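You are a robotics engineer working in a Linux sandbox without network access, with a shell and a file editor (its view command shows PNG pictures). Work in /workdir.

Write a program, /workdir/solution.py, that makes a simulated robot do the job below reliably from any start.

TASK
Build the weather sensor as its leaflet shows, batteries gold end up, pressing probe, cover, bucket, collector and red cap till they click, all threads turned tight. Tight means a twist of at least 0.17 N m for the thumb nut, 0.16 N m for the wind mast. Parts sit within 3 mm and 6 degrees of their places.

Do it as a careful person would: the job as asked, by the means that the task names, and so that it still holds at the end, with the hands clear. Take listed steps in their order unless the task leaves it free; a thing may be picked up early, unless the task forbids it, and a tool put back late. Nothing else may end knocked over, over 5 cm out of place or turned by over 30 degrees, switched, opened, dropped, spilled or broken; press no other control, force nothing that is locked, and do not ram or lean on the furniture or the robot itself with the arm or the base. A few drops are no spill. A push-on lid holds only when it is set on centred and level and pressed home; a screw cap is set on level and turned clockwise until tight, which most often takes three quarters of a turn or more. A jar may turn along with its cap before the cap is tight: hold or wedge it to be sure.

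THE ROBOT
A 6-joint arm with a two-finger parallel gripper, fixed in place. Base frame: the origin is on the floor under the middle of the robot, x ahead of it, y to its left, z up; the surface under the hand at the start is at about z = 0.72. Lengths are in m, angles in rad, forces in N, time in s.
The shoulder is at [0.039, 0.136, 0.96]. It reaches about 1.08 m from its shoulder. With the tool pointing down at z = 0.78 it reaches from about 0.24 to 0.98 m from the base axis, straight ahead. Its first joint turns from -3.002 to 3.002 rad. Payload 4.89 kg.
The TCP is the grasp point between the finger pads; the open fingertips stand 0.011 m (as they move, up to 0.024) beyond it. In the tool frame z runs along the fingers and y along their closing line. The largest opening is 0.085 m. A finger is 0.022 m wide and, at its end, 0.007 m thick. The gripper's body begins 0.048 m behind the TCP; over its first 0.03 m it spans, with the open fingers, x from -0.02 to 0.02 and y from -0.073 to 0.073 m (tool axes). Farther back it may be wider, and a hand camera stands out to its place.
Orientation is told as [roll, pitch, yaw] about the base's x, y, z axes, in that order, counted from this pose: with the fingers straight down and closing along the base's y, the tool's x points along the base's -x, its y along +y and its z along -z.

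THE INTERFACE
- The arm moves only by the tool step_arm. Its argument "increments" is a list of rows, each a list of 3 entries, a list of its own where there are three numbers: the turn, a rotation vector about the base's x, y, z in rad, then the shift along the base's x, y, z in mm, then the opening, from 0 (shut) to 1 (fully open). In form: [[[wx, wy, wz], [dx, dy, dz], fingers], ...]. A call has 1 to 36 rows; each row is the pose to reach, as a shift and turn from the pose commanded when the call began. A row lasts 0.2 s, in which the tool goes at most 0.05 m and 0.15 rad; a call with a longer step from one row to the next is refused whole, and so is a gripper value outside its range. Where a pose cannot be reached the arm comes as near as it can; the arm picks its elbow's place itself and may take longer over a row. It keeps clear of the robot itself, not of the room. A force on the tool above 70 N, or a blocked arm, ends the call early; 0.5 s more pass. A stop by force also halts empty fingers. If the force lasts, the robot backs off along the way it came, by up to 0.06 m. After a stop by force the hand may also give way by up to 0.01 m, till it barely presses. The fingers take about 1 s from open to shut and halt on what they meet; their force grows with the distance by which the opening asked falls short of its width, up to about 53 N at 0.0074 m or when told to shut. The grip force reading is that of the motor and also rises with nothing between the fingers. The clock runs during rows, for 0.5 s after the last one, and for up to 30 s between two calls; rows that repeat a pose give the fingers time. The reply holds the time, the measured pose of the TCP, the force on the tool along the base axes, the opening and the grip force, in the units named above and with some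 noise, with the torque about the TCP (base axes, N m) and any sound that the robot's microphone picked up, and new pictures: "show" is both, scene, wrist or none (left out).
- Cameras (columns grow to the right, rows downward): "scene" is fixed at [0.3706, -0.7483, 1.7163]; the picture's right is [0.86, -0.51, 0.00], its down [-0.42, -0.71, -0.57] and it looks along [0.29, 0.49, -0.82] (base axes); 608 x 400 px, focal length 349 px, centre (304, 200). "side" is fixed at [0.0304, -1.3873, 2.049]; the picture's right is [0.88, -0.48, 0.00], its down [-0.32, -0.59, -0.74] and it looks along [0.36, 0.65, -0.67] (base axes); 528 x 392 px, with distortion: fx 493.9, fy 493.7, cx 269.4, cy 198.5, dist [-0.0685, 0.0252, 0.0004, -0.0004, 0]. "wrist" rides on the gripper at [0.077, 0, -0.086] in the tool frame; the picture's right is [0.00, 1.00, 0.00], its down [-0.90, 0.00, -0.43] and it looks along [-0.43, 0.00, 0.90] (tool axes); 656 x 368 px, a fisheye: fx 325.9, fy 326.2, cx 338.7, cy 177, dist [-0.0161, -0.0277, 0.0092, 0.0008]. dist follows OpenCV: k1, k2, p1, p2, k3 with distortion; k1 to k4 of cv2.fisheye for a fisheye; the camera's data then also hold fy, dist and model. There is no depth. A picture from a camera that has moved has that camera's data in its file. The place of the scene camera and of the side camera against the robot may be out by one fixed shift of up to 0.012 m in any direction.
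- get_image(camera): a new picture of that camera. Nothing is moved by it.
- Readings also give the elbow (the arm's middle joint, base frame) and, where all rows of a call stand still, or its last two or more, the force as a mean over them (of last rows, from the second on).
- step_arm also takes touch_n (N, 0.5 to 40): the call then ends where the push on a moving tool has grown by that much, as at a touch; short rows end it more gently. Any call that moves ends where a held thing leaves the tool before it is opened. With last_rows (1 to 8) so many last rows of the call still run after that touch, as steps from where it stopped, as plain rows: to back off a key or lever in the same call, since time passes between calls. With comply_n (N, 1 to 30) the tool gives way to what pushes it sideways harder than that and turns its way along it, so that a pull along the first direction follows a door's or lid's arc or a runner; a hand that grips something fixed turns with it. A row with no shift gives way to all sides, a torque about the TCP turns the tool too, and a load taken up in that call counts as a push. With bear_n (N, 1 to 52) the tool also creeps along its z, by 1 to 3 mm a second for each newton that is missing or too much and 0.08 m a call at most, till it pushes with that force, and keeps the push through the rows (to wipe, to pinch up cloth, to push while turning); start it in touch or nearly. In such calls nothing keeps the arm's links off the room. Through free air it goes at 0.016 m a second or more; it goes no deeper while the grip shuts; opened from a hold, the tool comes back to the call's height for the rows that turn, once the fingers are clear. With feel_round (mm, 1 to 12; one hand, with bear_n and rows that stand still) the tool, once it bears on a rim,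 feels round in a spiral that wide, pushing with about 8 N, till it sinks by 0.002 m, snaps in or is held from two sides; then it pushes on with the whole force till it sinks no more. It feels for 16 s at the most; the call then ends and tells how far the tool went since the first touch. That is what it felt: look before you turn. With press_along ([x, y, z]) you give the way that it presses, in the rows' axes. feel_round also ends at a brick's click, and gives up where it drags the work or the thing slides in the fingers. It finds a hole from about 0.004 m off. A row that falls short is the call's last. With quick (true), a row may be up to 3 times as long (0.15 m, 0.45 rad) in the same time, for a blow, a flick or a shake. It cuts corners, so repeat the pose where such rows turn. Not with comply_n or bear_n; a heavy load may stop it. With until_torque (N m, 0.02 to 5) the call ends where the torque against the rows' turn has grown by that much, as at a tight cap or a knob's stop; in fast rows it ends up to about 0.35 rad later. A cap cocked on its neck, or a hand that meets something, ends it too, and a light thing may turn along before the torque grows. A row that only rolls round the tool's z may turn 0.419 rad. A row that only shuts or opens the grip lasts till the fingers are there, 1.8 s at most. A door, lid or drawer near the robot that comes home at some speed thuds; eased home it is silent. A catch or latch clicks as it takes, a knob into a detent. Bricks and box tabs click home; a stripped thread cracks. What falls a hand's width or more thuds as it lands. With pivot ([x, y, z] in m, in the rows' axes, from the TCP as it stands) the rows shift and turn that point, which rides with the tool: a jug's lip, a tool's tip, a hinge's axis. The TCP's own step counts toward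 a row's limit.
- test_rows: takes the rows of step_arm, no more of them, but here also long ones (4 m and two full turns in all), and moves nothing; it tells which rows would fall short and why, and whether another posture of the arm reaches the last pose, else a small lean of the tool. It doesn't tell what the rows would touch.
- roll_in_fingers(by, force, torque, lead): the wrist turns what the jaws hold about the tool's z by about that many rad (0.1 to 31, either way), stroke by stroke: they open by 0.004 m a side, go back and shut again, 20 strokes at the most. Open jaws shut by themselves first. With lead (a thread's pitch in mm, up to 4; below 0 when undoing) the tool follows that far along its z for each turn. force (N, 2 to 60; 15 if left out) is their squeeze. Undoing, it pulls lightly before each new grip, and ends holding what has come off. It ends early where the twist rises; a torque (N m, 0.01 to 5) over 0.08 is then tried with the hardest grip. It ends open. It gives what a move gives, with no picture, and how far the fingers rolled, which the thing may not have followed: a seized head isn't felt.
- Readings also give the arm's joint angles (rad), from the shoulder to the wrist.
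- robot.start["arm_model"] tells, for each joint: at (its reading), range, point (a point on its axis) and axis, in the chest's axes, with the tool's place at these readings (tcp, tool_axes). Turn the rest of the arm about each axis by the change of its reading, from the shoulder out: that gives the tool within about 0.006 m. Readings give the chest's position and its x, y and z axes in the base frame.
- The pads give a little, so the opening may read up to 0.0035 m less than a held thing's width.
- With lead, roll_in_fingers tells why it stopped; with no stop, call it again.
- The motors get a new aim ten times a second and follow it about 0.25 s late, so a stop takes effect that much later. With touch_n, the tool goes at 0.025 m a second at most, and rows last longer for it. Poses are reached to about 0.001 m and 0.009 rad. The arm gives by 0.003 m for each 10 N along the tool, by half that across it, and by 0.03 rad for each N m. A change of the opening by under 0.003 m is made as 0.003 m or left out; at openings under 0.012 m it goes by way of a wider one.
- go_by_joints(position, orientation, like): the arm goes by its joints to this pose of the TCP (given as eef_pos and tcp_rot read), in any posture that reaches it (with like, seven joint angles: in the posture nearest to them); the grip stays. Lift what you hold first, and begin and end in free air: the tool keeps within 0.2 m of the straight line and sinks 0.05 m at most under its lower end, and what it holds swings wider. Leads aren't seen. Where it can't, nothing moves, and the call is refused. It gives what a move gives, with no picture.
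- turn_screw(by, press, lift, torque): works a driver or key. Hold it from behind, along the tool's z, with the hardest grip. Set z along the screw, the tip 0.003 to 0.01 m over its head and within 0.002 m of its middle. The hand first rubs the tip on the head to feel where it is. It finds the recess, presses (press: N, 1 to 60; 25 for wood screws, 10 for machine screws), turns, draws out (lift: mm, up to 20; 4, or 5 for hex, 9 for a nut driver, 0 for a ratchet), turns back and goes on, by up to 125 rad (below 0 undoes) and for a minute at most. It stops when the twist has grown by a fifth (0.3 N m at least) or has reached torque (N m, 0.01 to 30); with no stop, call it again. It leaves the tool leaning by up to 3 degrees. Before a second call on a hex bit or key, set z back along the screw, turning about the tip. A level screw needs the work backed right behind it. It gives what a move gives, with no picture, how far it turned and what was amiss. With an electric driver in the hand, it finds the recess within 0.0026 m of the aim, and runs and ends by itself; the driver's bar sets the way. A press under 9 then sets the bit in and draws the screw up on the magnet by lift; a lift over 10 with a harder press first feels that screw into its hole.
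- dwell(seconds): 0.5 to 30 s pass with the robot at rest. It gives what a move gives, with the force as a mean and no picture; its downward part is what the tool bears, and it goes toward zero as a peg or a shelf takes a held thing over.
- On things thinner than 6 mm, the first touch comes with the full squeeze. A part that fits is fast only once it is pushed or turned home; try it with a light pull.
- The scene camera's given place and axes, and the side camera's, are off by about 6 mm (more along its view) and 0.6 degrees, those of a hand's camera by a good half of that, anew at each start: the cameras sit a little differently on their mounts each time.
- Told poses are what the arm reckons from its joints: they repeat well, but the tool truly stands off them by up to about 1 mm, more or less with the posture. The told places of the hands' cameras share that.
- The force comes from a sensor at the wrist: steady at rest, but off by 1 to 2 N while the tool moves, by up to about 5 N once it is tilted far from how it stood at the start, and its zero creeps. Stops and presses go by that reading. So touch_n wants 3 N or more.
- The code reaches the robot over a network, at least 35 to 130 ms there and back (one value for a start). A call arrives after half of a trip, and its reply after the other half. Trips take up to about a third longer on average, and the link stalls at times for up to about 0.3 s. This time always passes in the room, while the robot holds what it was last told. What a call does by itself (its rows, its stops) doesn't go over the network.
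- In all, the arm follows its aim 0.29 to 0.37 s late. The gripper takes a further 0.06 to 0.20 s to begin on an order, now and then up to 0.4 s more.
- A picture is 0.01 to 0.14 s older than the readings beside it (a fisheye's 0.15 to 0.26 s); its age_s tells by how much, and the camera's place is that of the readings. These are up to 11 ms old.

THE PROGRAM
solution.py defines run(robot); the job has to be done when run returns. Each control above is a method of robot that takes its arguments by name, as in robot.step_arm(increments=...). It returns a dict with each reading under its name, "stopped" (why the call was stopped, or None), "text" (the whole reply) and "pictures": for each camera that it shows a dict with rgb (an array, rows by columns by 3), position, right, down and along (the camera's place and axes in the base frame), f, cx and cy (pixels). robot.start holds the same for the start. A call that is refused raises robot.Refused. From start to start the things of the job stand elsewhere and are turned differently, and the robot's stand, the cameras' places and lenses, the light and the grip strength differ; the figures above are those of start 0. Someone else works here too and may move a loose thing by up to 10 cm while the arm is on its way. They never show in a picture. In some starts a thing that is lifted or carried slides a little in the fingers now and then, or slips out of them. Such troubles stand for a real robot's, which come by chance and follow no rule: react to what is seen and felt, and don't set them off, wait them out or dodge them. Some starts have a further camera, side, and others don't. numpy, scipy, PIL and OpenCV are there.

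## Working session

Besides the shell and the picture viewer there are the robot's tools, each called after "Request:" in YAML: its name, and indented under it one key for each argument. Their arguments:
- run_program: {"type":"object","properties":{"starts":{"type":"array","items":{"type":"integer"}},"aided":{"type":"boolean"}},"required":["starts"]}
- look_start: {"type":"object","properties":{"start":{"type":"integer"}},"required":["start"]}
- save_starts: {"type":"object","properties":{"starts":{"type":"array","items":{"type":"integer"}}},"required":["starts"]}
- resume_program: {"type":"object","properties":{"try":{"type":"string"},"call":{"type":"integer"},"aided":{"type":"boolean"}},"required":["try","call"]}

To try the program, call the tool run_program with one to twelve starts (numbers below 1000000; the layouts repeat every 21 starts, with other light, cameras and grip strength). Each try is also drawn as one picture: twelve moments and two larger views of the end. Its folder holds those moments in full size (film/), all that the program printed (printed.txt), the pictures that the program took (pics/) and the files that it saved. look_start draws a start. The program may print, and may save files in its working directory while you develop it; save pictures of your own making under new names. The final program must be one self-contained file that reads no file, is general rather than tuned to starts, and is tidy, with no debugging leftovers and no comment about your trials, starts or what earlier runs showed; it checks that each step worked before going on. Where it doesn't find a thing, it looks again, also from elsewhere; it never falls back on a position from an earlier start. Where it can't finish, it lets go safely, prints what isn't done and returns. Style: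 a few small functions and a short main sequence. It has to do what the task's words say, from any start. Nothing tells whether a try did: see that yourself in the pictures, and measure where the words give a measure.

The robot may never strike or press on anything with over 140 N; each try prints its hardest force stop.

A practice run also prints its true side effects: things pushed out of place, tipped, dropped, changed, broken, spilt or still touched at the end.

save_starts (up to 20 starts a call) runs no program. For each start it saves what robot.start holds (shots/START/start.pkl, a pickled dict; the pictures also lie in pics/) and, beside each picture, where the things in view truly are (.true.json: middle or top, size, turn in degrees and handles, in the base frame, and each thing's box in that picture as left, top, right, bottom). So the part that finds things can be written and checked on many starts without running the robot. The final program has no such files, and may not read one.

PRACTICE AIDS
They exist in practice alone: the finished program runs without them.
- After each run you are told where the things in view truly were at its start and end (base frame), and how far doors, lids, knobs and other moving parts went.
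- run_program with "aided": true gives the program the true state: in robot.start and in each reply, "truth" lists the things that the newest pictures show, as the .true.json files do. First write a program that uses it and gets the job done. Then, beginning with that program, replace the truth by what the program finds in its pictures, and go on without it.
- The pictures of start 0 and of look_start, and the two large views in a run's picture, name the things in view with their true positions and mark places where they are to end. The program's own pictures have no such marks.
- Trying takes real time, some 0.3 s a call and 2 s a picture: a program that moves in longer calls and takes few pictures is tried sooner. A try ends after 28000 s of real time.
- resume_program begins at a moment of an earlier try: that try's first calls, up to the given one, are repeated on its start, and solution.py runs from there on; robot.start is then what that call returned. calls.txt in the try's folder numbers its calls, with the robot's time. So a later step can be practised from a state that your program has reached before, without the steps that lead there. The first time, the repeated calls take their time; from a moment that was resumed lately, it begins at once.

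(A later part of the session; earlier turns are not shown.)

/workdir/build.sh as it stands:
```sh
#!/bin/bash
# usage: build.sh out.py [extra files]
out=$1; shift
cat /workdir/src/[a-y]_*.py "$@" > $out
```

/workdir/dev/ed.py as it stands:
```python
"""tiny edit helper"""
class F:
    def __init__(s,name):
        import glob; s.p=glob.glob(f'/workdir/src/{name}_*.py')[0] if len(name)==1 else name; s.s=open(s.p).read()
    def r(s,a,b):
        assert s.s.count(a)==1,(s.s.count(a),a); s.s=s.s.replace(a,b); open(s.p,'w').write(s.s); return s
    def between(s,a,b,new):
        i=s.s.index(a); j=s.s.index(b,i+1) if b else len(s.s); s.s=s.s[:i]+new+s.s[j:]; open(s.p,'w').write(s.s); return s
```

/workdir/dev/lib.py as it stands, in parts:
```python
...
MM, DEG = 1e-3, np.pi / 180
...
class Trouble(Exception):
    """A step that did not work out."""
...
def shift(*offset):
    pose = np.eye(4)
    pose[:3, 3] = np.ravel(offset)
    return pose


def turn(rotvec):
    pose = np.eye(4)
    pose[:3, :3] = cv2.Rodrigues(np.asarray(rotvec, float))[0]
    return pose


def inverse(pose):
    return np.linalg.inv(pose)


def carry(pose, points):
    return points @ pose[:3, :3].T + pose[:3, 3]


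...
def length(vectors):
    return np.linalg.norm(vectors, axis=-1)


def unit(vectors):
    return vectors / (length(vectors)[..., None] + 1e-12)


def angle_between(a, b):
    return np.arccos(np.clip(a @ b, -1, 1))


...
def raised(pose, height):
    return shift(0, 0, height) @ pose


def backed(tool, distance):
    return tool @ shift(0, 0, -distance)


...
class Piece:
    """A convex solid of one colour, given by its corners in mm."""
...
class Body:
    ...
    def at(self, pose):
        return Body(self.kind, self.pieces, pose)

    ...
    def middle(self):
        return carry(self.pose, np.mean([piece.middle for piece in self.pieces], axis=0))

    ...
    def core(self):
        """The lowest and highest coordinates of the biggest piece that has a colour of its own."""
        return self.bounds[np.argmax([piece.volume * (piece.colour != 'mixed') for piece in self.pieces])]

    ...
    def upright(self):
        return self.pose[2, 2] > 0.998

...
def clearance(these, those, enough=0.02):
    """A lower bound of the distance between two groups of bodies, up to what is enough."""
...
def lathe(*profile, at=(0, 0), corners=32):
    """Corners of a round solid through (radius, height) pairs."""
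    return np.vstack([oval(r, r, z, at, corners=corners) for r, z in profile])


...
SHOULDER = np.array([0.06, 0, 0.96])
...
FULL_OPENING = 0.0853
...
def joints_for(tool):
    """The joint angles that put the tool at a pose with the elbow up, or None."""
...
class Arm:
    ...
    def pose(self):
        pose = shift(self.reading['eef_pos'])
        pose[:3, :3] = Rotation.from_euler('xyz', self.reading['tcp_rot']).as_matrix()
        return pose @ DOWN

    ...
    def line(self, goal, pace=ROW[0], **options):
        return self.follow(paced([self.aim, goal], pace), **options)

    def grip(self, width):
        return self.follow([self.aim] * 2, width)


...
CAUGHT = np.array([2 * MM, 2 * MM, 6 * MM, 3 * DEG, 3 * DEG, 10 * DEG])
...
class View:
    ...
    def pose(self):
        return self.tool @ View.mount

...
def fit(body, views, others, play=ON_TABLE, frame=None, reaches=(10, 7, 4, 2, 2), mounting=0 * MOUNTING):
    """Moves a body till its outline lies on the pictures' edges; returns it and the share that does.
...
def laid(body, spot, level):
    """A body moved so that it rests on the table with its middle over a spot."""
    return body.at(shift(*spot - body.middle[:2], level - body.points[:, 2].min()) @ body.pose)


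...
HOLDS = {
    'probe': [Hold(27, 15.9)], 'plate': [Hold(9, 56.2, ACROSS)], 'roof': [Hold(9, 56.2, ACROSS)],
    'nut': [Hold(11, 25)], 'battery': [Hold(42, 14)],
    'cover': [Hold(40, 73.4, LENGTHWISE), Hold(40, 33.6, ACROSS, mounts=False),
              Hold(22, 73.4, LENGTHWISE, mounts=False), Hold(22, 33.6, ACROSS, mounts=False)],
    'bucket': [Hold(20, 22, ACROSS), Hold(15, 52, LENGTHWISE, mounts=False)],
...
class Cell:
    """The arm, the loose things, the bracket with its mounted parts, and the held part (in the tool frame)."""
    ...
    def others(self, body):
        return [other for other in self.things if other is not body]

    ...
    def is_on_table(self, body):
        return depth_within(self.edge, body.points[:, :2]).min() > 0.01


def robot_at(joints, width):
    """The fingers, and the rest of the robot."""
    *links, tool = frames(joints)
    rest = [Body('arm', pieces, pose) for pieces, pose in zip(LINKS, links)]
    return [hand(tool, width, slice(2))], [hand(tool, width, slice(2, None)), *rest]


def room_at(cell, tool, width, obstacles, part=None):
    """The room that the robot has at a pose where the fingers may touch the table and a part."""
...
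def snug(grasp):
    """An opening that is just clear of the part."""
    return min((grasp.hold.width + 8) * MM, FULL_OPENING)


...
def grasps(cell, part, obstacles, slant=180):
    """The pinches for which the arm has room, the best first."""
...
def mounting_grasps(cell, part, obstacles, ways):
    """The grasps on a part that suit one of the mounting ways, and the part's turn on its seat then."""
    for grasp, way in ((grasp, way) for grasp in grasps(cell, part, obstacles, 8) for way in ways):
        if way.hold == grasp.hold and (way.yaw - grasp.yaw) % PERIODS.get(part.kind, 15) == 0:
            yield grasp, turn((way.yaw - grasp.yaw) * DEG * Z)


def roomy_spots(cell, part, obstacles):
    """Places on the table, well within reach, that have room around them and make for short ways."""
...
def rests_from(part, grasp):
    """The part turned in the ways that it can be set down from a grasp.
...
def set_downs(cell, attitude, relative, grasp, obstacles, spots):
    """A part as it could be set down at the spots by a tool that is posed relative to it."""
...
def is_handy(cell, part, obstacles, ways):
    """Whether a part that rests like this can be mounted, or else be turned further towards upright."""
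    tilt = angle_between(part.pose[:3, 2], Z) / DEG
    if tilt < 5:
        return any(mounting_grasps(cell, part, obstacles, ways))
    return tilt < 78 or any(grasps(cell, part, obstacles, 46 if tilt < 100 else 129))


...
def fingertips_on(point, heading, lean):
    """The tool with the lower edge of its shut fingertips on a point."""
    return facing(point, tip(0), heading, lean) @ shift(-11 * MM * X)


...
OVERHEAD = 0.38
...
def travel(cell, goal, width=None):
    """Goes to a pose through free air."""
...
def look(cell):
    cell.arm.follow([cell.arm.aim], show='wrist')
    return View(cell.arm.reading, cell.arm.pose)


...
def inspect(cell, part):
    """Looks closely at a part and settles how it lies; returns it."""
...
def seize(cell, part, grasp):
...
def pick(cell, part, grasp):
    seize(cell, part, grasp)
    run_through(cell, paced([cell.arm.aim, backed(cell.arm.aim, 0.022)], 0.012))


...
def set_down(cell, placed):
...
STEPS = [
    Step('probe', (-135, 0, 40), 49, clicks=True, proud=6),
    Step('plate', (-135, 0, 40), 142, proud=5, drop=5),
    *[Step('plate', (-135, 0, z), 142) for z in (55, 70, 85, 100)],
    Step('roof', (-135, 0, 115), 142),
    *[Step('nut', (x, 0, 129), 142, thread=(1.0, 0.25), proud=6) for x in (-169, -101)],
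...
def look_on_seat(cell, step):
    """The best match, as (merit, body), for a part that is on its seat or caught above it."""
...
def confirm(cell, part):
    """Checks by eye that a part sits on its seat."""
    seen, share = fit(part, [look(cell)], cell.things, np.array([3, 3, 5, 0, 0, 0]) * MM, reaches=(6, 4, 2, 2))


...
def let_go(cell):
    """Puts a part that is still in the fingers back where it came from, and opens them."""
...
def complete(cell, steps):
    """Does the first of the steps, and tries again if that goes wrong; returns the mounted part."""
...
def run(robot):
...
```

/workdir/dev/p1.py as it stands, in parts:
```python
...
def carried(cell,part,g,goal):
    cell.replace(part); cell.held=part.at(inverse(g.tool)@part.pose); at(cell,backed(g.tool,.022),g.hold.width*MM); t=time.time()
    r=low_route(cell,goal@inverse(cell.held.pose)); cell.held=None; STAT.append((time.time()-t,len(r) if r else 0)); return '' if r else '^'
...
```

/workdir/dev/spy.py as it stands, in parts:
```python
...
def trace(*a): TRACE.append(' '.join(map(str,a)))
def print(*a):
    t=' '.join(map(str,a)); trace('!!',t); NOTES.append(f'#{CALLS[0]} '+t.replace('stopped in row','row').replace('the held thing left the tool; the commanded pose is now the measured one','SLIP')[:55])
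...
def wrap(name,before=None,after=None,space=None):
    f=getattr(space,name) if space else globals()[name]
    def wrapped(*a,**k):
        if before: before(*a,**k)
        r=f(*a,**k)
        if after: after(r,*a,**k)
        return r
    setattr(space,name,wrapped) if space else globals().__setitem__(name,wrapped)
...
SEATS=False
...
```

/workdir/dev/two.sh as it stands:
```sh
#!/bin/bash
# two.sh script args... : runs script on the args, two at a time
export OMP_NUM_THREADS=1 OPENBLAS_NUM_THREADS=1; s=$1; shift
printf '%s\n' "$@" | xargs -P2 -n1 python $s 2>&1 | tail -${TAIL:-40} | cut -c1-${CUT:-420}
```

View /workdir/v/a.png

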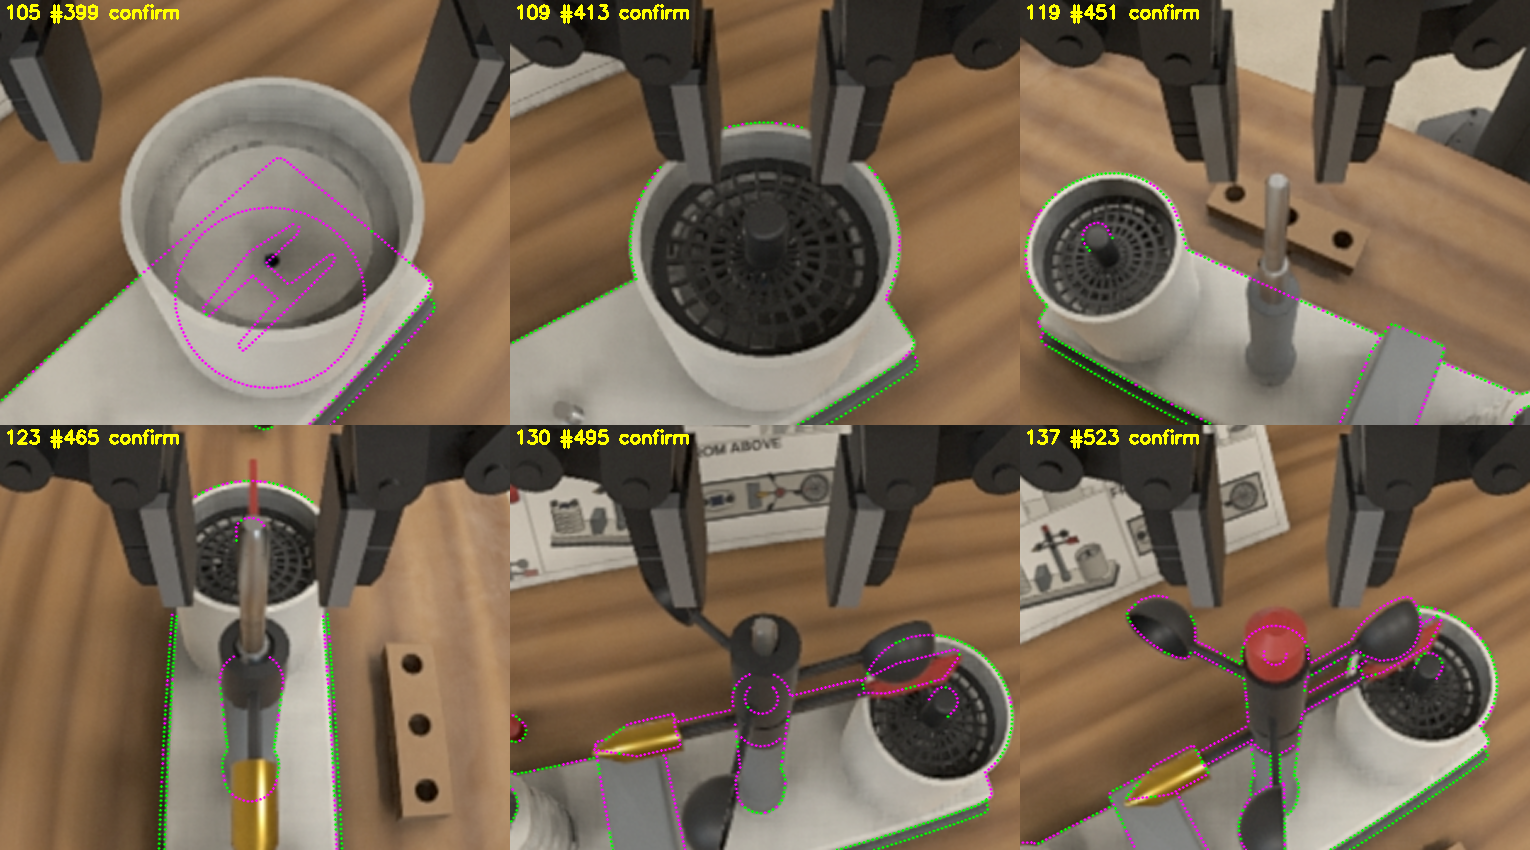

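```bash
cd /workdir && PYTHONPATH=dev python - <<'E'
from ed import F
F('b').r("""[Piece('white', lathe((43.1, 0), (42.9, 85.3), corners=56))],""","""[Piece('white', lathe((43.1, 0), (43, 67.4), corners=56)), *map(wall_sector, range(14))],""").r('''def rotor_arm''','''def wall_sector(number):
    rings = lathe((41, 67), (43, 67), (41, 85.3), (42.9, 85.3), corners=56).reshape(4, 56, 3)
    return Piece('white', *np.roll(rings, -4 * number, axis=1)[:, :5])


def rotor_arm''')
F('f').between("def is_handy","def facing",'''def is_handy(cell, obstacles, ways, part):
    """Whether a part that rests like this can be mounted, or else be turned further towards upright."""
    tilt = angle_between(part.pose[:3, 2], Z) / DEG
    if tilt < 5:
        return any(mounting_grasps(cell, part, obstacles, ways))
    return tilt < 78 or any(grasps(cell, part, obstacles, 46 if tilt < 100 else 129))


def regrasp_plan(cell, part, suits):
    """A grasp, and a place that suits to set the part down, as upright as can be; or None."""
    def tilt_left(option):
        return round(angle_between(option[1].pose[:3, 2], Z) / (10 * DEG))

    obstacles = cell.others(part)
    spots = list(roomy_spots(cell, part, obstacles))
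    options = [(grasp, attitude) for grasp in grasps(cell, part, obstacles) for attitude in rests_from(part, grasp)]
    for _, group in groupby(sorted(options, key=tilt_left), key=tilt_left):
        for grasp, attitude in islice(group, 8):
            relative = inverse(part.pose) @ grasp.tool
            for placed in islice(set_downs(cell, attitude, relative, grasp, obstacles, spots), 40):
                if suits(placed):
                    return grasp, placed
    return None


def drag_plan(cell, part, obstacles):
    """A pose for the shut fingertips on top of a part, and a shift that brings the part into reach; or None."""
    top = np.r_[part.core.mean(0)[:2], part.core[1, 2]]
    tools = [fingertips_on(top, heading, lean) for lean in (30, 42, 50, 58) for heading in (0, 12, -12, 25, -25, 90, -90)]
    tools = [tool for tool in tools
             if all(room_at(cell, backed(tool, back), 0, obstacles, part) > 4 * MM for back in (0, 0.06))]
    if not tools:
        return None
    inward, tight = unit((SHOULDER - top) * (1, 1, 0)), min(clearance([part], obstacles), 4 * MM) - 0.5 * MM
    for distance, bearing in product((0.04, 0.07, 0.11, 0.16), sorted(range(-150, 181, 30), key=abs)):
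        moves = [shift(share * distance * carry(turn(bearing * DEG * Z), inward)) for share in np.linspace(0.1, 1, 10)]
        end = part.at(moves[-1] @ part.pose)
        if (cell.is_on_table(end) and clearance([end], obstacles) > 0.01
                and all(clearance([part.at(move @ part.pose)], obstacles) > tight for move in moves)
                and all(any(grasps(cell, laid(end.at(turn(yaw * DEG * Z) @ end.pose), end.middle[:2], cell.level),
                                   obstacles)) for yaw in (-10, 10))):
            for tool in tools:
                if all(room_at(cell, move @ tool, 0, obstacles) > 4 * MM for move in moves):
                    return tool, moves[-1]
    return None


def clearing_plan(cell, part):
    """Another part that bars the way to this one, with a grasp and a better place for it; or None."""
    def is_aside(placed):
        return clearance([placed], [part, *robot], 0.06) >= 0.06

    for other in sorted(cell.loose, key=lambda body: length(body.middle - part.middle)):
        if other is not part and other.kind in HOLDS:
            rest = [body for body in cell.others(part) if body is not other]
            if access := next(grasps(cell, part, rest), None) or drag_plan(cell, part, rest):
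                robot = sum(robot_at(joints_for(access[0]), FULL_OPENING), [])
                if plan := regrasp_plan(cell, other, is_aside):
                    return other, *plan
    return None


''')
F('a').r("import cache, cached_property","import cache, cached_property, partial")
F('h').r('''        if plan := regrasp_plan(cell, part, ways):
            pick(cell, part, plan[0])
            part = inspect(cell, set_down(cell, plan[1]))
        elif plan := drag_plan(cell, part, ways):
            part = inspect(cell, drag(cell, part, *plan))
''','''        if plan := regrasp_plan(cell, part, partial(is_handy, cell, cell.others(part), ways)):
            part = relocate(cell, part, *plan)
        elif plan := drag_plan(cell, part, cell.others(part)):
            part = inspect(cell, drag(cell, part, *plan))
        elif plan := clearing_plan(cell, part):
            relocate(cell, *plan)
''').r('''def drag(cell''','''def relocate(cell, part, grasp, placed):
    """Moves a part to another place on the table; returns it as it is seen there."""
    pick(cell, part, grasp)
    return inspect(cell, set_down(cell, placed))


def drag(cell''').r('''    cell.held, cell.grasp, cell.source = part.at(inverse(view.tool) @ part.pose), grasp, part
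''','''    cell.held, cell.grasp, cell.source = part.at(inverse(view.tool) @ part.pose), grasp, None
''').r('''    seize(cell, part, grasp)
''','''    seize(cell, part, grasp)
    cell.source = cell.held.at(cell.arm.pose @ cell.held.pose)
''').r('''def check_grip(cell):
    if not -4 * MM < cell.arm.width - cell.grasp.hold.width * MM < 3 * MM:
''','''def is_holding(cell):
    return cell.held is not None and -4 * MM < cell.arm.width - cell.grasp.hold.width * MM < 3 * MM


def check_grip(cell):
    if not is_holding(cell):
''').r("for _ in range(6):\n        for grasp, twist","for _ in range(8):\n        for grasp, twist")
F('i').between("def confirm","def fasten",'''def confirm(cell, step, part):
    """Checks by eye that a part sits on its seat; where one picture leaves doubt, from several sides."""
    def sits(merit, seen):
        return merit > 0.4 and seen.pose[2, 3] < part.pose[2, 3] + 3.5 * MM

    seen, share = fit(part, [look(cell)], cell.things, CAUGHT, reaches=(6, 4, 2, 2))
    if not sits(share, seen) and not sits(*look_on_seat(cell, step)):
        raise Trouble(f'the {step.kind} is not on its seat')


''').r("    confirm(cell, part)","    confirm(cell, step, part)").between("def let_go","def get_bearings",'''def let_go(cell):
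    """Frees the hand after a mishap. A part still held goes back to its place, or else straight down."""
    arm = cell.arm
    if is_holding(cell) and cell.source:
        with suppress(Trouble):
            set_down(cell, cell.source)
    if is_holding(cell):
        arm.line(raised(arm.aim, cell.level - arm.aim[2, 3]), 5 * MM, touch_n=4)
    if cell.held:
        arm.grip(snug(cell.grasp))
        cell.held = None
    arm.line(backed(arm.aim, 0.05), 0.02)


''').between("def run(robot)",None,'''def run(robot):
    cell, steps = Cell(robot), list(STEPS)
    home = raised(cell.arm.aim, cell.level + OVERHEAD - cell.arm.aim[2, 3])
    cell.arm.line(home)
    with suppress(Trouble):
        while steps:
            part = complete(cell, steps)
            cell.built.append(part)
            steps.pop(0)
    with suppress(Trouble):
        travel(cell, home, FULL_OPENING)
    if steps:
        print('Not done:', ', '.join(step.kind for step in steps))
''').r("        except Trouble as trouble:","        except (Trouble, cell.arm.robot.Refused) as trouble:")
F('dev/p1.py').r("regrasp_plan(cell,part,ways)","regrasp_plan(cell,part,partial(is_handy,cell,cell.others(part),ways))").r("drag_plan(cell,part,ways)","drag_plan(cell,part,cell.others(part))").r("        else: n+='FAIL'; break","        elif plan:=clearing_plan(cell,part): n+='C'+plan[0].kind+carried(cell,plan[0],plan[1],raised(plan[2].pose,.018)); cell.loose.append(plan[2])\n        else: n+='FAIL'; break")
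F('dev/spy.py').r("wrap('drag',","wrap('clearing_plan',None,lambda r,cell,part:trace(' clearing',r and r[0].kind))\nwrap('drag',").r("global SEATS; SEATS=np.allclose(robot.start['eef_pos'],[0.5214,0.2055,1.0781],atol=2e-4)","pass")
E
./build.sh dev/lib.py; dev/two.sh dev/d1.py 014_start3 014_start5 014_start10 014_start11 2>&1 | tail -3; dev/two.sh dev/p1.py 12 0 3 5 10
```

```text
    cell=Cell(R); View.mount=c['mount'] if abs(c['mount'][:3,3]).max()>.02 else View.mount@c['mount']; vars(cell).update(c['rest']); cell.built=[thing(*c['built'][0])]
                                                                                                                                                        ~^^^^^^^^^
KeyError: 'built'
0 12s [ 1. 29.] probe@0.61:[90/0][0/40] rotor@0.94:[0/15] cap@0.79:[0/15]
12 17s [ 0.7 37. ] probe@0.92:[90/0][0/40] plate@1.06:CmastD160 roof@0.95:[0/15] nut@1.02:[0/30] batte@0.92:[0/15]
3 10s [ 0.5 26. ] probe:MISSING plate@1.04:D40[0/30] plate@0.97:D40[0/15] nut@0.92:[0/15] batte@1.19:FAIL cover@1.06:FAIL mast@0.99:[92/30][0/40]
5 12s [ 0.8 30. ] plate@0.70:D40 cover@0.82:[90/0][0/40] bucke@0.74:[90/0][0/40]
10 13s [ 0.5 36. ] plate@0.99:[0/30] plate@0.98:CmastD70 cap@0.81:[0/15]
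```

```bash
cd /workdir && PYTHONPATH=dev python - <<'E'
from ed import F
F('e').r("samples = np.array(pictures)[:, ::4, ::4].reshape(-1, 3)","samples = np.reshape([picture[::4, ::4] for picture in pictures], (-1, 3))")
E
./build.sh dev/lib.py; ./build.sh solution.py dev/spy.py && python -c "import solution" && python -m pyflakes solution.py 2>&1 | head; rm -rf runs/00* runs/01[0-3]*; df -h /workdir | tail -1
```

```text
python3.13: No module named pyflakes
/dev/vda        252G  3.8G   78G   5% /
```

Request:
run_program:
  starts: [1,3,7,10,12,13,14,15,16,17]

```text
start 1: the program ran to its end; ended at 2094 s after 803 calls; force stops 0; side effects: none; picture: runs/019_start1/film.png
truly, at the start (base frame, m): sensor bracket middle [0.675, -0.392, 0.791], turned -135.0 degrees; shield plate middle [0.649, -0.171, 0.728], turned -138.0 degrees; shield plate middle [1.029, -0.122, 0.728], turned 152.0 degrees; shield plate middle [0.94, 0.006, 0.728], turned -153.0 degrees; shield plate middle [0.794, -0.122, 0.728], turned 21.0 degrees; shield plate middle [0.873, -0.216, 0.728], turned 131.0 degrees; solar roof middle [0.964, -0.19, 0.727], turned -51.0 degrees; green battery middle [0.554, -0.286, 0.745], turned 164.0 degrees; green battery middle [0.743, -0.512, 0.745], turned -19.0 degrees; green battery middle [0.651, -0.684, 0.745], turned 161.0 degrees; wind vane middle [0.271, -0.658, 0.733], turned -90.0 degrees; cup rotor middle [0.342, -0.531, 0.742], turned -136.0 degrees; leaf guard middle [0.544, -0.758, 0.733], turned 131.0 degrees; temperature probe middle [0.669, -0.263, 0.728], turned -51.0 degrees; thumb nut middle [0.943, -0.315, 0.728], turned 140.0 degrees; thumb nut middle [0.67, -0.525, 0.728], turned -93.0 degrees
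truly, at the end (base frame, m): sensor bracket middle [0.675, -0.393, 0.791], turned -135.0 degrees; shield plate middle [0.771, -0.297, 0.782], turned -135.0 degrees; shield plate middle [0.771, -0.297, 0.827], turned -135.0 degrees; shield plate middle [0.771, -0.297, 0.812], turned -135.0 degrees; shield plate middle [0.771, -0.297, 0.797], turned 45.0 degrees; shield plate middle [0.771, -0.297, 0.767], turned -135.0 degrees; solar roof middle [0.771, -0.297, 0.842], turned 45.0 degrees; green battery middle [0.685, -0.353, 0.785], turned -179.0 degrees; green battery middle [0.7, -0.367, 0.785], turned 41.0 degrees; green battery middle [0.715, -0.383, 0.785], turned -64.0 degrees; wind vane middle [0.645, -0.423, 0.903], turned -135.0 degrees; cup rotor middle [0.64, -0.428, 0.939], turned -139.0 degrees; leaf guard middle [0.58, -0.488, 0.84], turned 131.0 degrees; temperature probe middle [0.771, -0.297, 0.787], turned -104.0 degrees; thumb nut middle [0.747, -0.321, 0.857], turned 98.0 degrees; thumb nut middle [0.795, -0.273, 0.857], turned -125.0 degrees
built 20/20; #152 plate: row 7: SLIP; #647 mast: row 2: SLIP

start 3: the program ran to its end; ended at 1788 s after 682 calls; force stops 0; side effects: none; picture: runs/019_start3/film.png
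truly, at the start (base frame, m): sensor bracket middle [0.706, 0.292, 0.791], turned -89.0 degrees; shield plate middle [0.463, 0.401, 0.728], turned 104.0 degrees; shield plate middle [0.759, 0.769, 0.728], turned -172.0 degrees; shield plate middle [0.572, 0.533, 0.728], turned 52.0 degrees; shield plate middle [0.837, 0.395, 0.728], turned -119.0 degrees; shield plate middle [0.626, 0.789, 0.728], turned -16.0 degrees; solar roof middle [0.723, 0.62, 0.727], turned 2.0 degrees; green battery middle [0.544, 0.217, 0.745], turned 177.0 degrees; green battery middle [0.842, 0.174, 0.745], turned 113.0 degrees; green battery middle [0.597, 0.049, 0.745], turned -107.0 degrees; wind vane middle [0.529, -0.047, 0.733], turned -86.0 degrees; cup rotor middle [0.697, -0.016, 0.742], turned -92.0 degrees; leaf guard middle [0.625, -0.176, 0.733], turned 21.0 degrees; temperature probe middle [0.508, 0.154, 0.728], turned 63.0 degrees; thumb nut middle [0.798, 0.213, 0.728], turned -15.0 degrees; thumb nut middle [0.798, 0.556, 0.728], turned 92.0 degrees
truly, at the end (base frame, m): sensor bracket middle [0.706, 0.292, 0.791], turned -89.0 degrees; shield plate middle [0.704, 0.427, 0.797], turned 91.0 degrees; shield plate middle [0.704, 0.428, 0.812], turned -89.0 degrees; shield plate middle [0.705, 0.427, 0.782], turned 91.0 degrees; shield plate middle [0.705, 0.428, 0.767], turned -89.0 degrees; shield plate middle [0.705, 0.427, 0.827], turned 91.0 degrees; solar roof middle [0.704, 0.427, 0.842], turned 91.0 degrees; green battery middle [0.707, 0.328, 0.785], turned -137.0 degrees; green battery middle [0.686, 0.327, 0.785], turned 129.0 degrees; green battery middle [0.726, 0.329, 0.785], turned 73.0 degrees; wind vane middle [0.707, 0.249, 0.903], turned -89.0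 degrees; cup rotor middle [0.709, 0.243, 0.939], turned -86.0 degrees; leaf guard middle [0.708, 0.157, 0.84], turned 51.0 degrees; temperature probe middle [0.704, 0.427, 0.787], turned -42.0 degrees; thumb nut middle [0.704, 0.461, 0.857], turned -20.0 degrees; thumb nut middle [0.705, 0.393, 0.857], turned 47.0 degrees
built 20/20; #163 plate: the plate is not where it was

start 7: the program ran to its end; ended at 1566 s after 590 calls; force stops 0; side effects: none; picture: runs/019_start7/film.png
truly, at the start (base frame, m): sensor bracket middle [0.742, -0.329, 0.791], turned -135.0 degrees; shield plate middle [0.936, -0.287, 0.728], turned -142.0 degrees; shield plate middle [0.729, -0.094, 0.728], turned -131.0 degrees; shield plate middle [0.953, 0.16, 0.728], turned 59.0 degrees; shield plate middle [0.834, -0.025, 0.728], turned -121.0 degrees; shield plate middle [1.096, 0.038, 0.728], turned 8.0 degrees; solar roof middle [0.948, -0.123, 0.727], turned 37.0 degrees; green battery middle [0.498, -0.263, 0.745], turned -162.0 degrees; green battery middle [0.541, -0.388, 0.745], turned 37.0 degrees; green battery middle [0.456, -0.615, 0.745], turned 91.0 degrees; wind vane middle [0.381, -0.415, 0.733], turned -142.0 degrees; cup rotor middle [0.522, -0.522, 0.742], turned 151.0 degrees; leaf guard middle [0.346, -0.611, 0.733], turned 43.0 degrees; temperature probe middle [0.641, -0.144, 0.728], turned 25.0 degrees; thumb nut middle [1.021, -0.011, 0.728], turned 101.0 degrees; thumb nut middle [0.692, -0.178, 0.728], turned -177.0 degrees
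truly, at the end (base frame, m): sensor bracket middle [0.742, -0.329, 0.791], turned -135.0 degrees; shield plate middle [0.837, -0.232, 0.767], turned -134.0 degrees; shield plate middle [0.837, -0.232, 0.782], turned -134.0 degrees; shield plate middle [0.837, -0.232, 0.812], turned 46.0 degrees; shield plate middle [0.837, -0.233, 0.797], turned -135.0 degrees; shield plate middle [0.837, -0.232, 0.827], turned 45.0 degrees; solar roof middle [0.837, -0.232, 0.842], turned 45.0 degrees; green battery middle [0.752, -0.289, 0.785], turned -146.0 degrees; green battery middle [0.767, -0.303, 0.785], turned 97.0 degrees; green battery middle [0.781, -0.319, 0.785], turned -73.0 degrees; wind vane middle [0.711, -0.36, 0.903], turned -134.0 degrees; cup rotor middle [0.709, -0.365, 0.939], turned -131.0 degrees; leaf guard middle [0.647, -0.425, 0.84], turned 73.0 degrees; temperature probe middle [0.837, -0.232, 0.787], turned 165.0 degrees; thumb nut middle [0.813, -0.256, 0.857], turned 57.0 degrees; thumb nut middle [0.861, -0.208, 0.857], turned 162.0 degrees
built 20/20; #128 plate: the plate is not where it was

start 10: the program ran to its end; ended at 1885 s after 682 calls; force stops 0; side effects: none; picture: runs/019_start10/film.png
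truly, at the start (base frame, m): sensor bracket middle [0.697, 0.246, 0.791], turned -91.0 degrees; shield plate middle [0.529, 0.301, 0.728], turned -89.0 degrees; shield plate middle [0.534, 0.486, 0.728], turned -75.0 degrees; shield plate middle [0.832, 0.618, 0.728], turned -104.0 degrees; shield plate middle [0.697, 0.575, 0.728], turned -82.0 degrees; shield plate middle [0.672, 0.765, 0.728], turned -24.0 degrees; solar roof middle [0.536, 0.631, 0.727], turned 98.0 degrees; green battery middle [0.593, 0.297, 0.745], turned -40.0 degrees; green battery middle [0.541, 0.193, 0.745], turned -160.0 degrees; green battery middle [0.634, 0.467, 0.745], turned 87.0 degrees; wind vane middle [0.503, -0.04, 0.733], turned 74.0 degrees; cup rotor middle [0.636, -0.04, 0.742], turned -106.0 degrees; leaf guard middle [0.92, -0.14, 0.733], turned -84.0 degrees; temperature probe middle [0.52, 0.098, 0.728], turned -62.0 degrees; thumb nut middle [0.775, 0.523, 0.728], turned 94.0 degrees; thumb nut middle [0.811, 0.287, 0.728], turned -96.0 degrees
truly, at the end (base frame, m): sensor bracket middle [0.697, 0.246, 0.791], turned -91.0 degrees; shield plate middle [0.7, 0.381, 0.797], turned -91.0 degrees; shield plate middle [0.7, 0.382, 0.782], turned -91.0 degrees; shield plate middle [0.7, 0.381, 0.812], turned -91.0 degrees; shield plate middle [0.7, 0.381, 0.767], turned -91.0 degrees; shield plate middle [0.699, 0.381, 0.827], turned 89.0 degrees; solar roof middle [0.699, 0.381, 0.842], turned 89.0 degrees; green battery middle [0.697, 0.281, 0.785], turned 4.0 degrees; green battery middle [0.676, 0.281, 0.785], turned -146.0 degrees; green battery middle [0.718, 0.281, 0.785], turned -109.0 degrees; wind vane middle [0.696, 0.202, 0.903], turned -91.0 degrees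; cup rotor middle [0.697, 0.197, 0.939], turned -88.0 degrees; leaf guard middle [0.694, 0.111, 0.84], turned -70.0 degrees; temperature probe middle [0.699, 0.381, 0.787], turned -167.0 degrees; thumb nut middle [0.7, 0.415, 0.857], turned 60.0 degrees; thumb nut middle [0.699, 0.347, 0.857], turned -131.0 degrees
built 19/20; #120 plate: the plate is not where it was; CRASH IndexError('list index out of range')

start 12: the program ran to its end; ended at 2593 s after 1033 calls; force stops 0; side effects: none; picture: runs/019_start12/film.png
truly, at the start (base frame, m): sensor bracket middle [0.746, -0.322, 0.791], turned -135.0 degrees; shield plate middle [0.698, -0.183, 0.728], turned -177.0 degrees; shield plate middle [0.813, 0.017, 0.728], turned 174.0 degrees; shield plate middle [0.956, 0.127, 0.728], turned -107.0 degrees; shield plate middle [0.883, -0.085, 0.728], turned -136.0 degrees; shield plate middle [1.117, -0.051, 0.728], turned 94.0 degrees; solar roof middle [0.972, -0.25, 0.727], turned 40.0 degrees; green battery middle [0.913, -0.353, 0.745], turned -91.0 degrees; green battery middle [0.603, -0.214, 0.745], turned 176.0 degrees; green battery middle [0.904, -0.306, 0.745], turned 164.0 degrees; wind vane middle [0.493, -0.389, 0.733], turned 136.0 degrees; cup rotor middle [0.435, -0.469, 0.742], turned -144.0 degrees; leaf guard middle [0.447, -0.674, 0.733], turned 5.0 degrees; temperature probe middle [0.978, -0.044, 0.728], turned -156.0 degrees; thumb nut middle [1.064, -0.152, 0.728], turned -90.0 degrees; thumb nut middle [0.804, -0.41, 0.728], turned -22.0 degrees
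truly, at the end (base frame, m): sensor bracket middle [0.746, -0.322, 0.791], turned -135.0 degrees; shield plate middle [0.842, -0.226, 0.782], turned -135.0 degrees; shield plate middle [0.842, -0.226, 0.797], turned -135.0 degrees; shield plate middle [0.842, -0.226, 0.812], turned 45.0 degrees; shield plate middle [0.842, -0.226, 0.767], turned -135.0 degrees; shield plate middle [0.841, -0.226, 0.827], turned 45.0 degrees; solar roof middle [0.841, -0.227, 0.842], turned 45.0 degrees; green battery middle [0.785, -0.312, 0.785], turned 68.0 degrees; green battery middle [0.755, -0.282, 0.785], turned 176.0 degrees; green battery middle [0.771, -0.297, 0.785], turned 179.0 degrees; wind vane middle [0.715, -0.353, 0.903], turned -134.0 degrees; cup rotor middle [0.712, -0.358, 0.939], turned -131.0 degrees; leaf guard middle [0.651, -0.418, 0.84], turned 35.0 degrees; temperature probe middle [0.841, -0.226, 0.787], turned -178.0 degrees; thumb nut middle [0.817, -0.25, 0.857], turned -99.0 degrees; thumb nut middle [0.865, -0.202, 0.857], turned -37.0 degrees
built 20/20; #179 plate: row 14: SLIP; #612 cover: the cover does not go on; #700 cover: the cover does not go on; #872 mast: row 2: SLIP

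start 13: the program ran to its end; ended at 1684 s after 616 calls; force stops 0; side effects: none; picture: runs/019_start13/film.png
truly, at the start (base frame, m): sensor bracket middle [0.705, -0.05, 0.791], turned -90.0 degrees; shield plate middle [0.51, 0.108, 0.728], turned -95.0 degrees; shield plate middle [0.488, 0.284, 0.728], turned 126.0 degrees; shield plate middle [0.597, 0.216, 0.728], turned -93.0 degrees; shield plate middle [0.846, 0.315, 0.728], turned -148.0 degrees; shield plate middle [0.612, 0.377, 0.728], turned -77.0 degrees; solar roof middle [0.705, 0.232, 0.727], turned -87.0 degrees; green battery middle [0.871, -0.063, 0.745], turned 22.0 degrees; green battery middle [0.809, -0.368, 0.745], turned -8.0 degrees; green battery middle [0.566, 0.009, 0.745], turned 94.0 degrees; wind vane middle [0.488, -0.408, 0.733], turned -77.0 degrees; cup rotor middle [0.901, -0.413, 0.742], turned -86.0 degrees; leaf guard middle [0.731, -0.552, 0.733], turned -115.0 degrees; temperature probe middle [0.566, -0.368, 0.728], turned 45.0 degrees; thumb nut middle [0.748, 0.386, 0.728], turned 164.0 degrees; thumb nut middle [0.61, 0.033, 0.728], turned -152.0 degrees
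truly, at the end (base frame, m): sensor bracket middle [0.705, -0.05, 0.791], turned -90.0 degrees; shield plate middle [0.705, 0.085, 0.782], turned 90.0 degrees; shield plate middle [0.705, 0.085, 0.812], turned 90.0 degrees; shield plate middle [0.704, 0.085, 0.767], turned 90.0 degrees; shield plate middle [0.704, 0.085, 0.797], turned 90.0 degrees; shield plate middle [0.705, 0.086, 0.827], turned 90.0 degrees; solar roof middle [0.704, 0.086, 0.842], turned -90.0 degrees; green battery middle [0.684, -0.015, 0.785], turned 51.0 degrees; green battery middle [0.726, -0.015, 0.785], turned -142.0 degrees; green battery middle [0.705, -0.015, 0.785], turned 49.0 degrees; wind vane middle [0.488, -0.408, 0.733], turned -77.0 degrees; cup rotor middle [0.901, -0.413, 0.742], turned -86.0 degrees; leaf guard middle [0.706, -0.185, 0.84], turned -100.0 degrees; temperature probe middle [0.704, 0.085, 0.787], turned 161.0 degrees; thumb nut middle [0.705, 0.051, 0.857], turned 136.0 degrees; thumb nut middle [0.705, 0.119, 0.857], turned -164.0 degrees
built 16/20; #470 mast: the fingers cannot get at the mast; #520 mast: the fingers cannot get at the mast; #566 mast: the fingers cannot get at the mast; #614 mast: the fingers cannot get at the mast; #616 Not done: mast, vane, rotor, cap

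start 14: the program ran to its end; ended at 1538 s after 538 calls; force stops 0; side effects: none; picture: runs/019_start14/film.png
truly, at the start (base frame, m): sensor bracket middle [0.534, 0.18, 0.791], turned -45.0 degrees; shield plate middle [0.612, 0.308, 0.728], turned 136.0 degrees; shield plate middle [0.354, 0.108, 0.728], turned 129.0 degrees; shield plate middle [0.211, 0.306, 0.728], turned 119.0 degrees; shield plate middle [0.421, 0.525, 0.728], turned -59.0 degrees; shield plate middle [0.121, 0.404, 0.728], turned 76.0 degrees; solar roof middle [0.305, 0.382, 0.727], turned 160.0 degrees; green battery middle [0.359, 0.228, 0.745], turned -115.0 degrees; green battery middle [0.634, 0.221, 0.745], turned -119.0 degrees; green battery middle [0.696, 0.18, 0.745], turned 20.0 degrees; wind vane middle [0.699, -0.265, 0.733], turned 137.0 degrees; cup rotor middle [0.744, -0.146, 0.742], turned 43.0 degrees; leaf guard middle [0.92, -0.06, 0.733], turned -47.0 degrees; temperature probe middle [0.722, -0.04, 0.728], turned -119.0 degrees; thumb nut middle [0.458, 0.137, 0.728], turned -131.0 degrees; thumb nut middle [0.439, 0.049, 0.728], turned -5.0 degrees
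truly, at the end (base frame, m): sensor bracket middle [0.534, 0.18, 0.791], turned -45.0 degrees; shield plate middle [0.437, 0.275, 0.767], turned 136.0 degrees; shield plate middle [0.438, 0.275, 0.782], turned 135.0 degrees; shield plate middle [0.438, 0.275, 0.797], turned -45.0 degrees; shield plate middle [0.438, 0.275, 0.812], turned 136.0 degrees; shield plate middle [0.438, 0.275, 0.827], turned -45.0 degrees; solar roof middle [0.438, 0.275, 0.842], turned 135.0 degrees; green battery middle [0.494, 0.19, 0.785], turned -69.0 degrees; green battery middle [0.509, 0.205, 0.785], turned -148.0 degrees; green battery middle [0.523, 0.22, 0.785], turned -130.0 degrees; wind vane middle [0.564, 0.15, 0.903], turned -45.0 degrees; cup rotor middle [0.561, 0.166, 0.939], turned 78.0 degrees; leaf guard middle [0.629, 0.085, 0.84], turned -32.0 degrees; temperature probe middle [0.438, 0.275, 0.787], turned -153.0 degrees; thumb nut middle [0.414, 0.299, 0.857], turned 166.0 degrees; thumb nut middle [0.462, 0.251, 0.857], turned -25.0 degrees
built 19/20; CRASH IndexError('list index out of range')

start 15: the program ran to its end; ended at 1493 s after 518 calls; force stops 0; side effects: none; picture: runs/019_start15/film.png
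truly, at the start (base frame, m): sensor bracket middle [0.68, -0.473, 0.791], turned -139.0 degrees; shield plate middle [0.681, -0.267, 0.728], turned 135.0 degrees; shield plate middle [0.716, -0.164, 0.728], turned -127.0 degrees; shield plate middle [0.891, -0.002, 0.728], turned 56.0 degrees; shield plate middle [0.815, -0.23, 0.728], turned -149.0 degrees; shield plate middle [0.997, -0.151, 0.728], turned -111.0 degrees; solar roof middle [0.916, -0.308, 0.727], turned 59.0 degrees; green battery middle [0.833, -0.471, 0.745], turned -27.0 degrees; green battery middle [0.742, -0.59, 0.745], turned 80.0 degrees; green battery middle [0.467, -0.48, 0.745], turned -114.0 degrees; wind vane middle [0.244, -0.652, 0.733], turned 160.0 degrees; cup rotor middle [0.41, -0.636, 0.742], turned -155.0 degrees; leaf guard middle [0.465, -0.863, 0.733], turned 72.0 degrees; temperature probe middle [0.791, -0.067, 0.728], turned 11.0 degrees; thumb nut middle [0.928, -0.47, 0.728], turned 47.0 degrees; thumb nut middle [0.644, -0.344, 0.728], turned 71.0 degrees
truly, at the end (base frame, m): sensor bracket middle [0.68, -0.473, 0.791], turned -139.0 degrees; shield plate middle [0.782, -0.385, 0.767], turned -139.0 degrees; shield plate middle [0.782, -0.385, 0.797], turned -139.0 degrees; shield plate middle [0.782, -0.384, 0.812], turned 41.0 degrees; shield plate middle [0.782, -0.384, 0.782], turned -139.0 degrees; shield plate middle [0.782, -0.384, 0.827], turned 41.0 degrees; solar roof middle [0.781, -0.385, 0.842], turned 41.0 degrees; green battery middle [0.707, -0.45, 0.785], turned 45.0 degrees; green battery middle [0.693, -0.434, 0.785], turned 90.0 degrees; green battery middle [0.76, -0.537, 0.727], turned 42.0 degrees; wind vane middle [0.244, -0.652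, 0.733], turned 160.0 degrees; cup rotor middle [0.41, -0.636, 0.742], turned -155.0 degrees; leaf guard middle [0.465, -0.863, 0.733], turned 72.0 degrees; temperature probe middle [0.782, -0.385, 0.787], turned -63.0 degrees; thumb nut middle [0.756, -0.407, 0.857], turned 5.0 degrees; thumb nut middle [0.808, -0.362, 0.857], turned 43.0 degrees
built 11/20; #378 battery: row 1: SLIP; #422 battery: no battery is to be seen; #468 battery: no battery is to be seen; #516 battery: no battery is to be seen; #518 Not done: battery, cover, bucket, collector, guard, mas

start 16: the program ran to its end; ended at 1547 s after 595 calls; force stops 0; side effects: none; picture: runs/019_start16/film.png
truly, at the start (base frame, m): sensor bracket middle [0.675, -0.392, 0.791], turned -135.0 degrees; shield plate middle [0.661, -0.18, 0.728], turned 132.0 degrees; shield plate middle [0.742, -0.074, 0.728], turned -138.0 degrees; shield plate middle [0.914, 0.049, 0.728], turned 164.0 degrees; shield plate middle [0.805, -0.134, 0.728], turned -137.0 degrees; shield plate middle [0.984, -0.244, 0.728], turned -116.0 degrees; solar roof middle [0.864, -0.187, 0.727], turned -135.0 degrees; green battery middle [0.793, -0.399, 0.745], turned -66.0 degrees; green battery middle [0.787, -0.49, 0.745], turned 127.0 degrees; green battery middle [0.768, -0.454, 0.745], turned -177.0 degrees; wind vane middle [0.221, -0.635, 0.733], turned -128.0 degrees; cup rotor middle [0.443, -0.593, 0.742], turned -126.0 degrees; leaf guard middle [0.336, -0.734, 0.733], turned -120.0 degrees; temperature probe middle [0.567, -0.241, 0.728], turned 31.0 degrees; thumb nut middle [1.043, -0.141, 0.728], turned 73.0 degrees; thumb nut middle [0.524, -0.291, 0.728], turned -108.0 degrees
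truly, at the end (base frame, m): sensor bracket middle [0.675, -0.392, 0.791], turned -135.0 degrees; shield plate middle [0.771, -0.297, 0.767], turned -135.0 degrees; shield plate middle [0.771, -0.297, 0.797], turned -135.0 degrees; shield plate middle [0.771, -0.296, 0.812], turned -135.0 degrees; shield plate middle [0.771, -0.297, 0.782], turned -135.0 degrees; shield plate middle [0.771, -0.296, 0.827], turned 45.0 degrees; solar roof middle [0.77, -0.297, 0.842], turned 45.0 degrees; green battery middle [0.7, -0.368, 0.785], turned -21.0 degrees; green battery middle [0.714, -0.382, 0.785], turned -68.0 degrees; green battery middle [0.685, -0.353, 0.785], turned -162.0 degrees; wind vane middle [0.644, -0.424, 0.903], turned -135.0 degrees; cup rotor middle [0.641, -0.429, 0.939], turned -132.0 degrees; leaf guard middle [0.58, -0.488, 0.84], turned -105.0 degrees; temperature probe middle [0.77, -0.297, 0.787], turned -65.0 degrees; thumb nut middle [0.746, -0.321, 0.857], turned 42.0 degrees; thumb nut middle [0.794, -0.273, 0.857], turned -129.0 degrees
built 20/20

start 17: the program ran to its end; ended at 1606 s after 580 calls; force stops 0; side effects: none; picture: runs/019_start17/film.png
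truly, at the start (base frame, m): sensor bracket middle [0.675, -0.463, 0.791], turned -135.0 degrees; shield plate middle [0.636, -0.25, 0.728], turned -124.0 degrees; shield plate middle [0.906, -0.328, 0.728], turned -26.0 degrees; shield plate middle [0.883, -0.001, 0.728], turned 55.0 degrees; shield plate middle [0.754, -0.179, 0.728], turned -106.0 degrees; shield plate middle [0.981, -0.038, 0.728], turned -140.0 degrees; solar roof middle [1.054, -0.116, 0.727], turned 140.0 degrees; green battery middle [0.484, -0.353, 0.745], turned -20.0 degrees; green battery middle [0.474, -0.587, 0.745], turned -156.0 degrees; green battery middle [0.642, -0.379, 0.745], turned -107.0 degrees; wind vane middle [0.27, -0.572, 0.733], turned -129.0 degrees; cup rotor middle [0.379, -0.615, 0.742], turned -140.0 degrees; leaf guard middle [0.319, -0.762, 0.733], turned 23.0 degrees; temperature probe middle [0.776, -0.493, 0.728], turned 142.0 degrees; thumb nut middle [0.457, -0.396, 0.728], turned -129.0 degrees; thumb nut middle [0.769, -0.067, 0.728], turned -143.0 degrees
truly, at the end (base frame, m): sensor bracket middle [0.675, -0.463, 0.791], turned -135.0 degrees; shield plate middle [0.77, -0.367, 0.782], turned 45.0 degrees; shield plate middle [0.77, -0.367, 0.767], turned 45.0 degrees; shield plate middle [0.77, -0.367, 0.812], turned 45.0 degrees; shield plate middle [0.771, -0.367, 0.797], turned 45.0 degrees; shield plate middle [0.77, -0.367, 0.827], turned -135.0 degrees; solar roof middle [0.77, -0.368, 0.842], turned -135.0 degrees; green battery middle [0.685, -0.423, 0.785], turned 9.0 degrees; green battery middle [0.715, -0.453, 0.785], turned 24.0 degrees; green battery middle [0.7, -0.438, 0.785], turned -47.0 degrees; wind vane middle [0.644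, -0.493, 0.903], turned -135.0 degrees; cup rotor middle [0.641, -0.499, 0.939], turned -132.0 degrees; leaf guard middle [0.58, -0.559, 0.84], turned 38.0 degrees; temperature probe middle [0.77, -0.367, 0.787], turned 165.0 degrees; thumb nut middle [0.746, -0.391, 0.857], turned -129.0 degrees; thumb nut middle [0.794, -0.343, 0.857], turned -177.0 degrees
built 20/20
```

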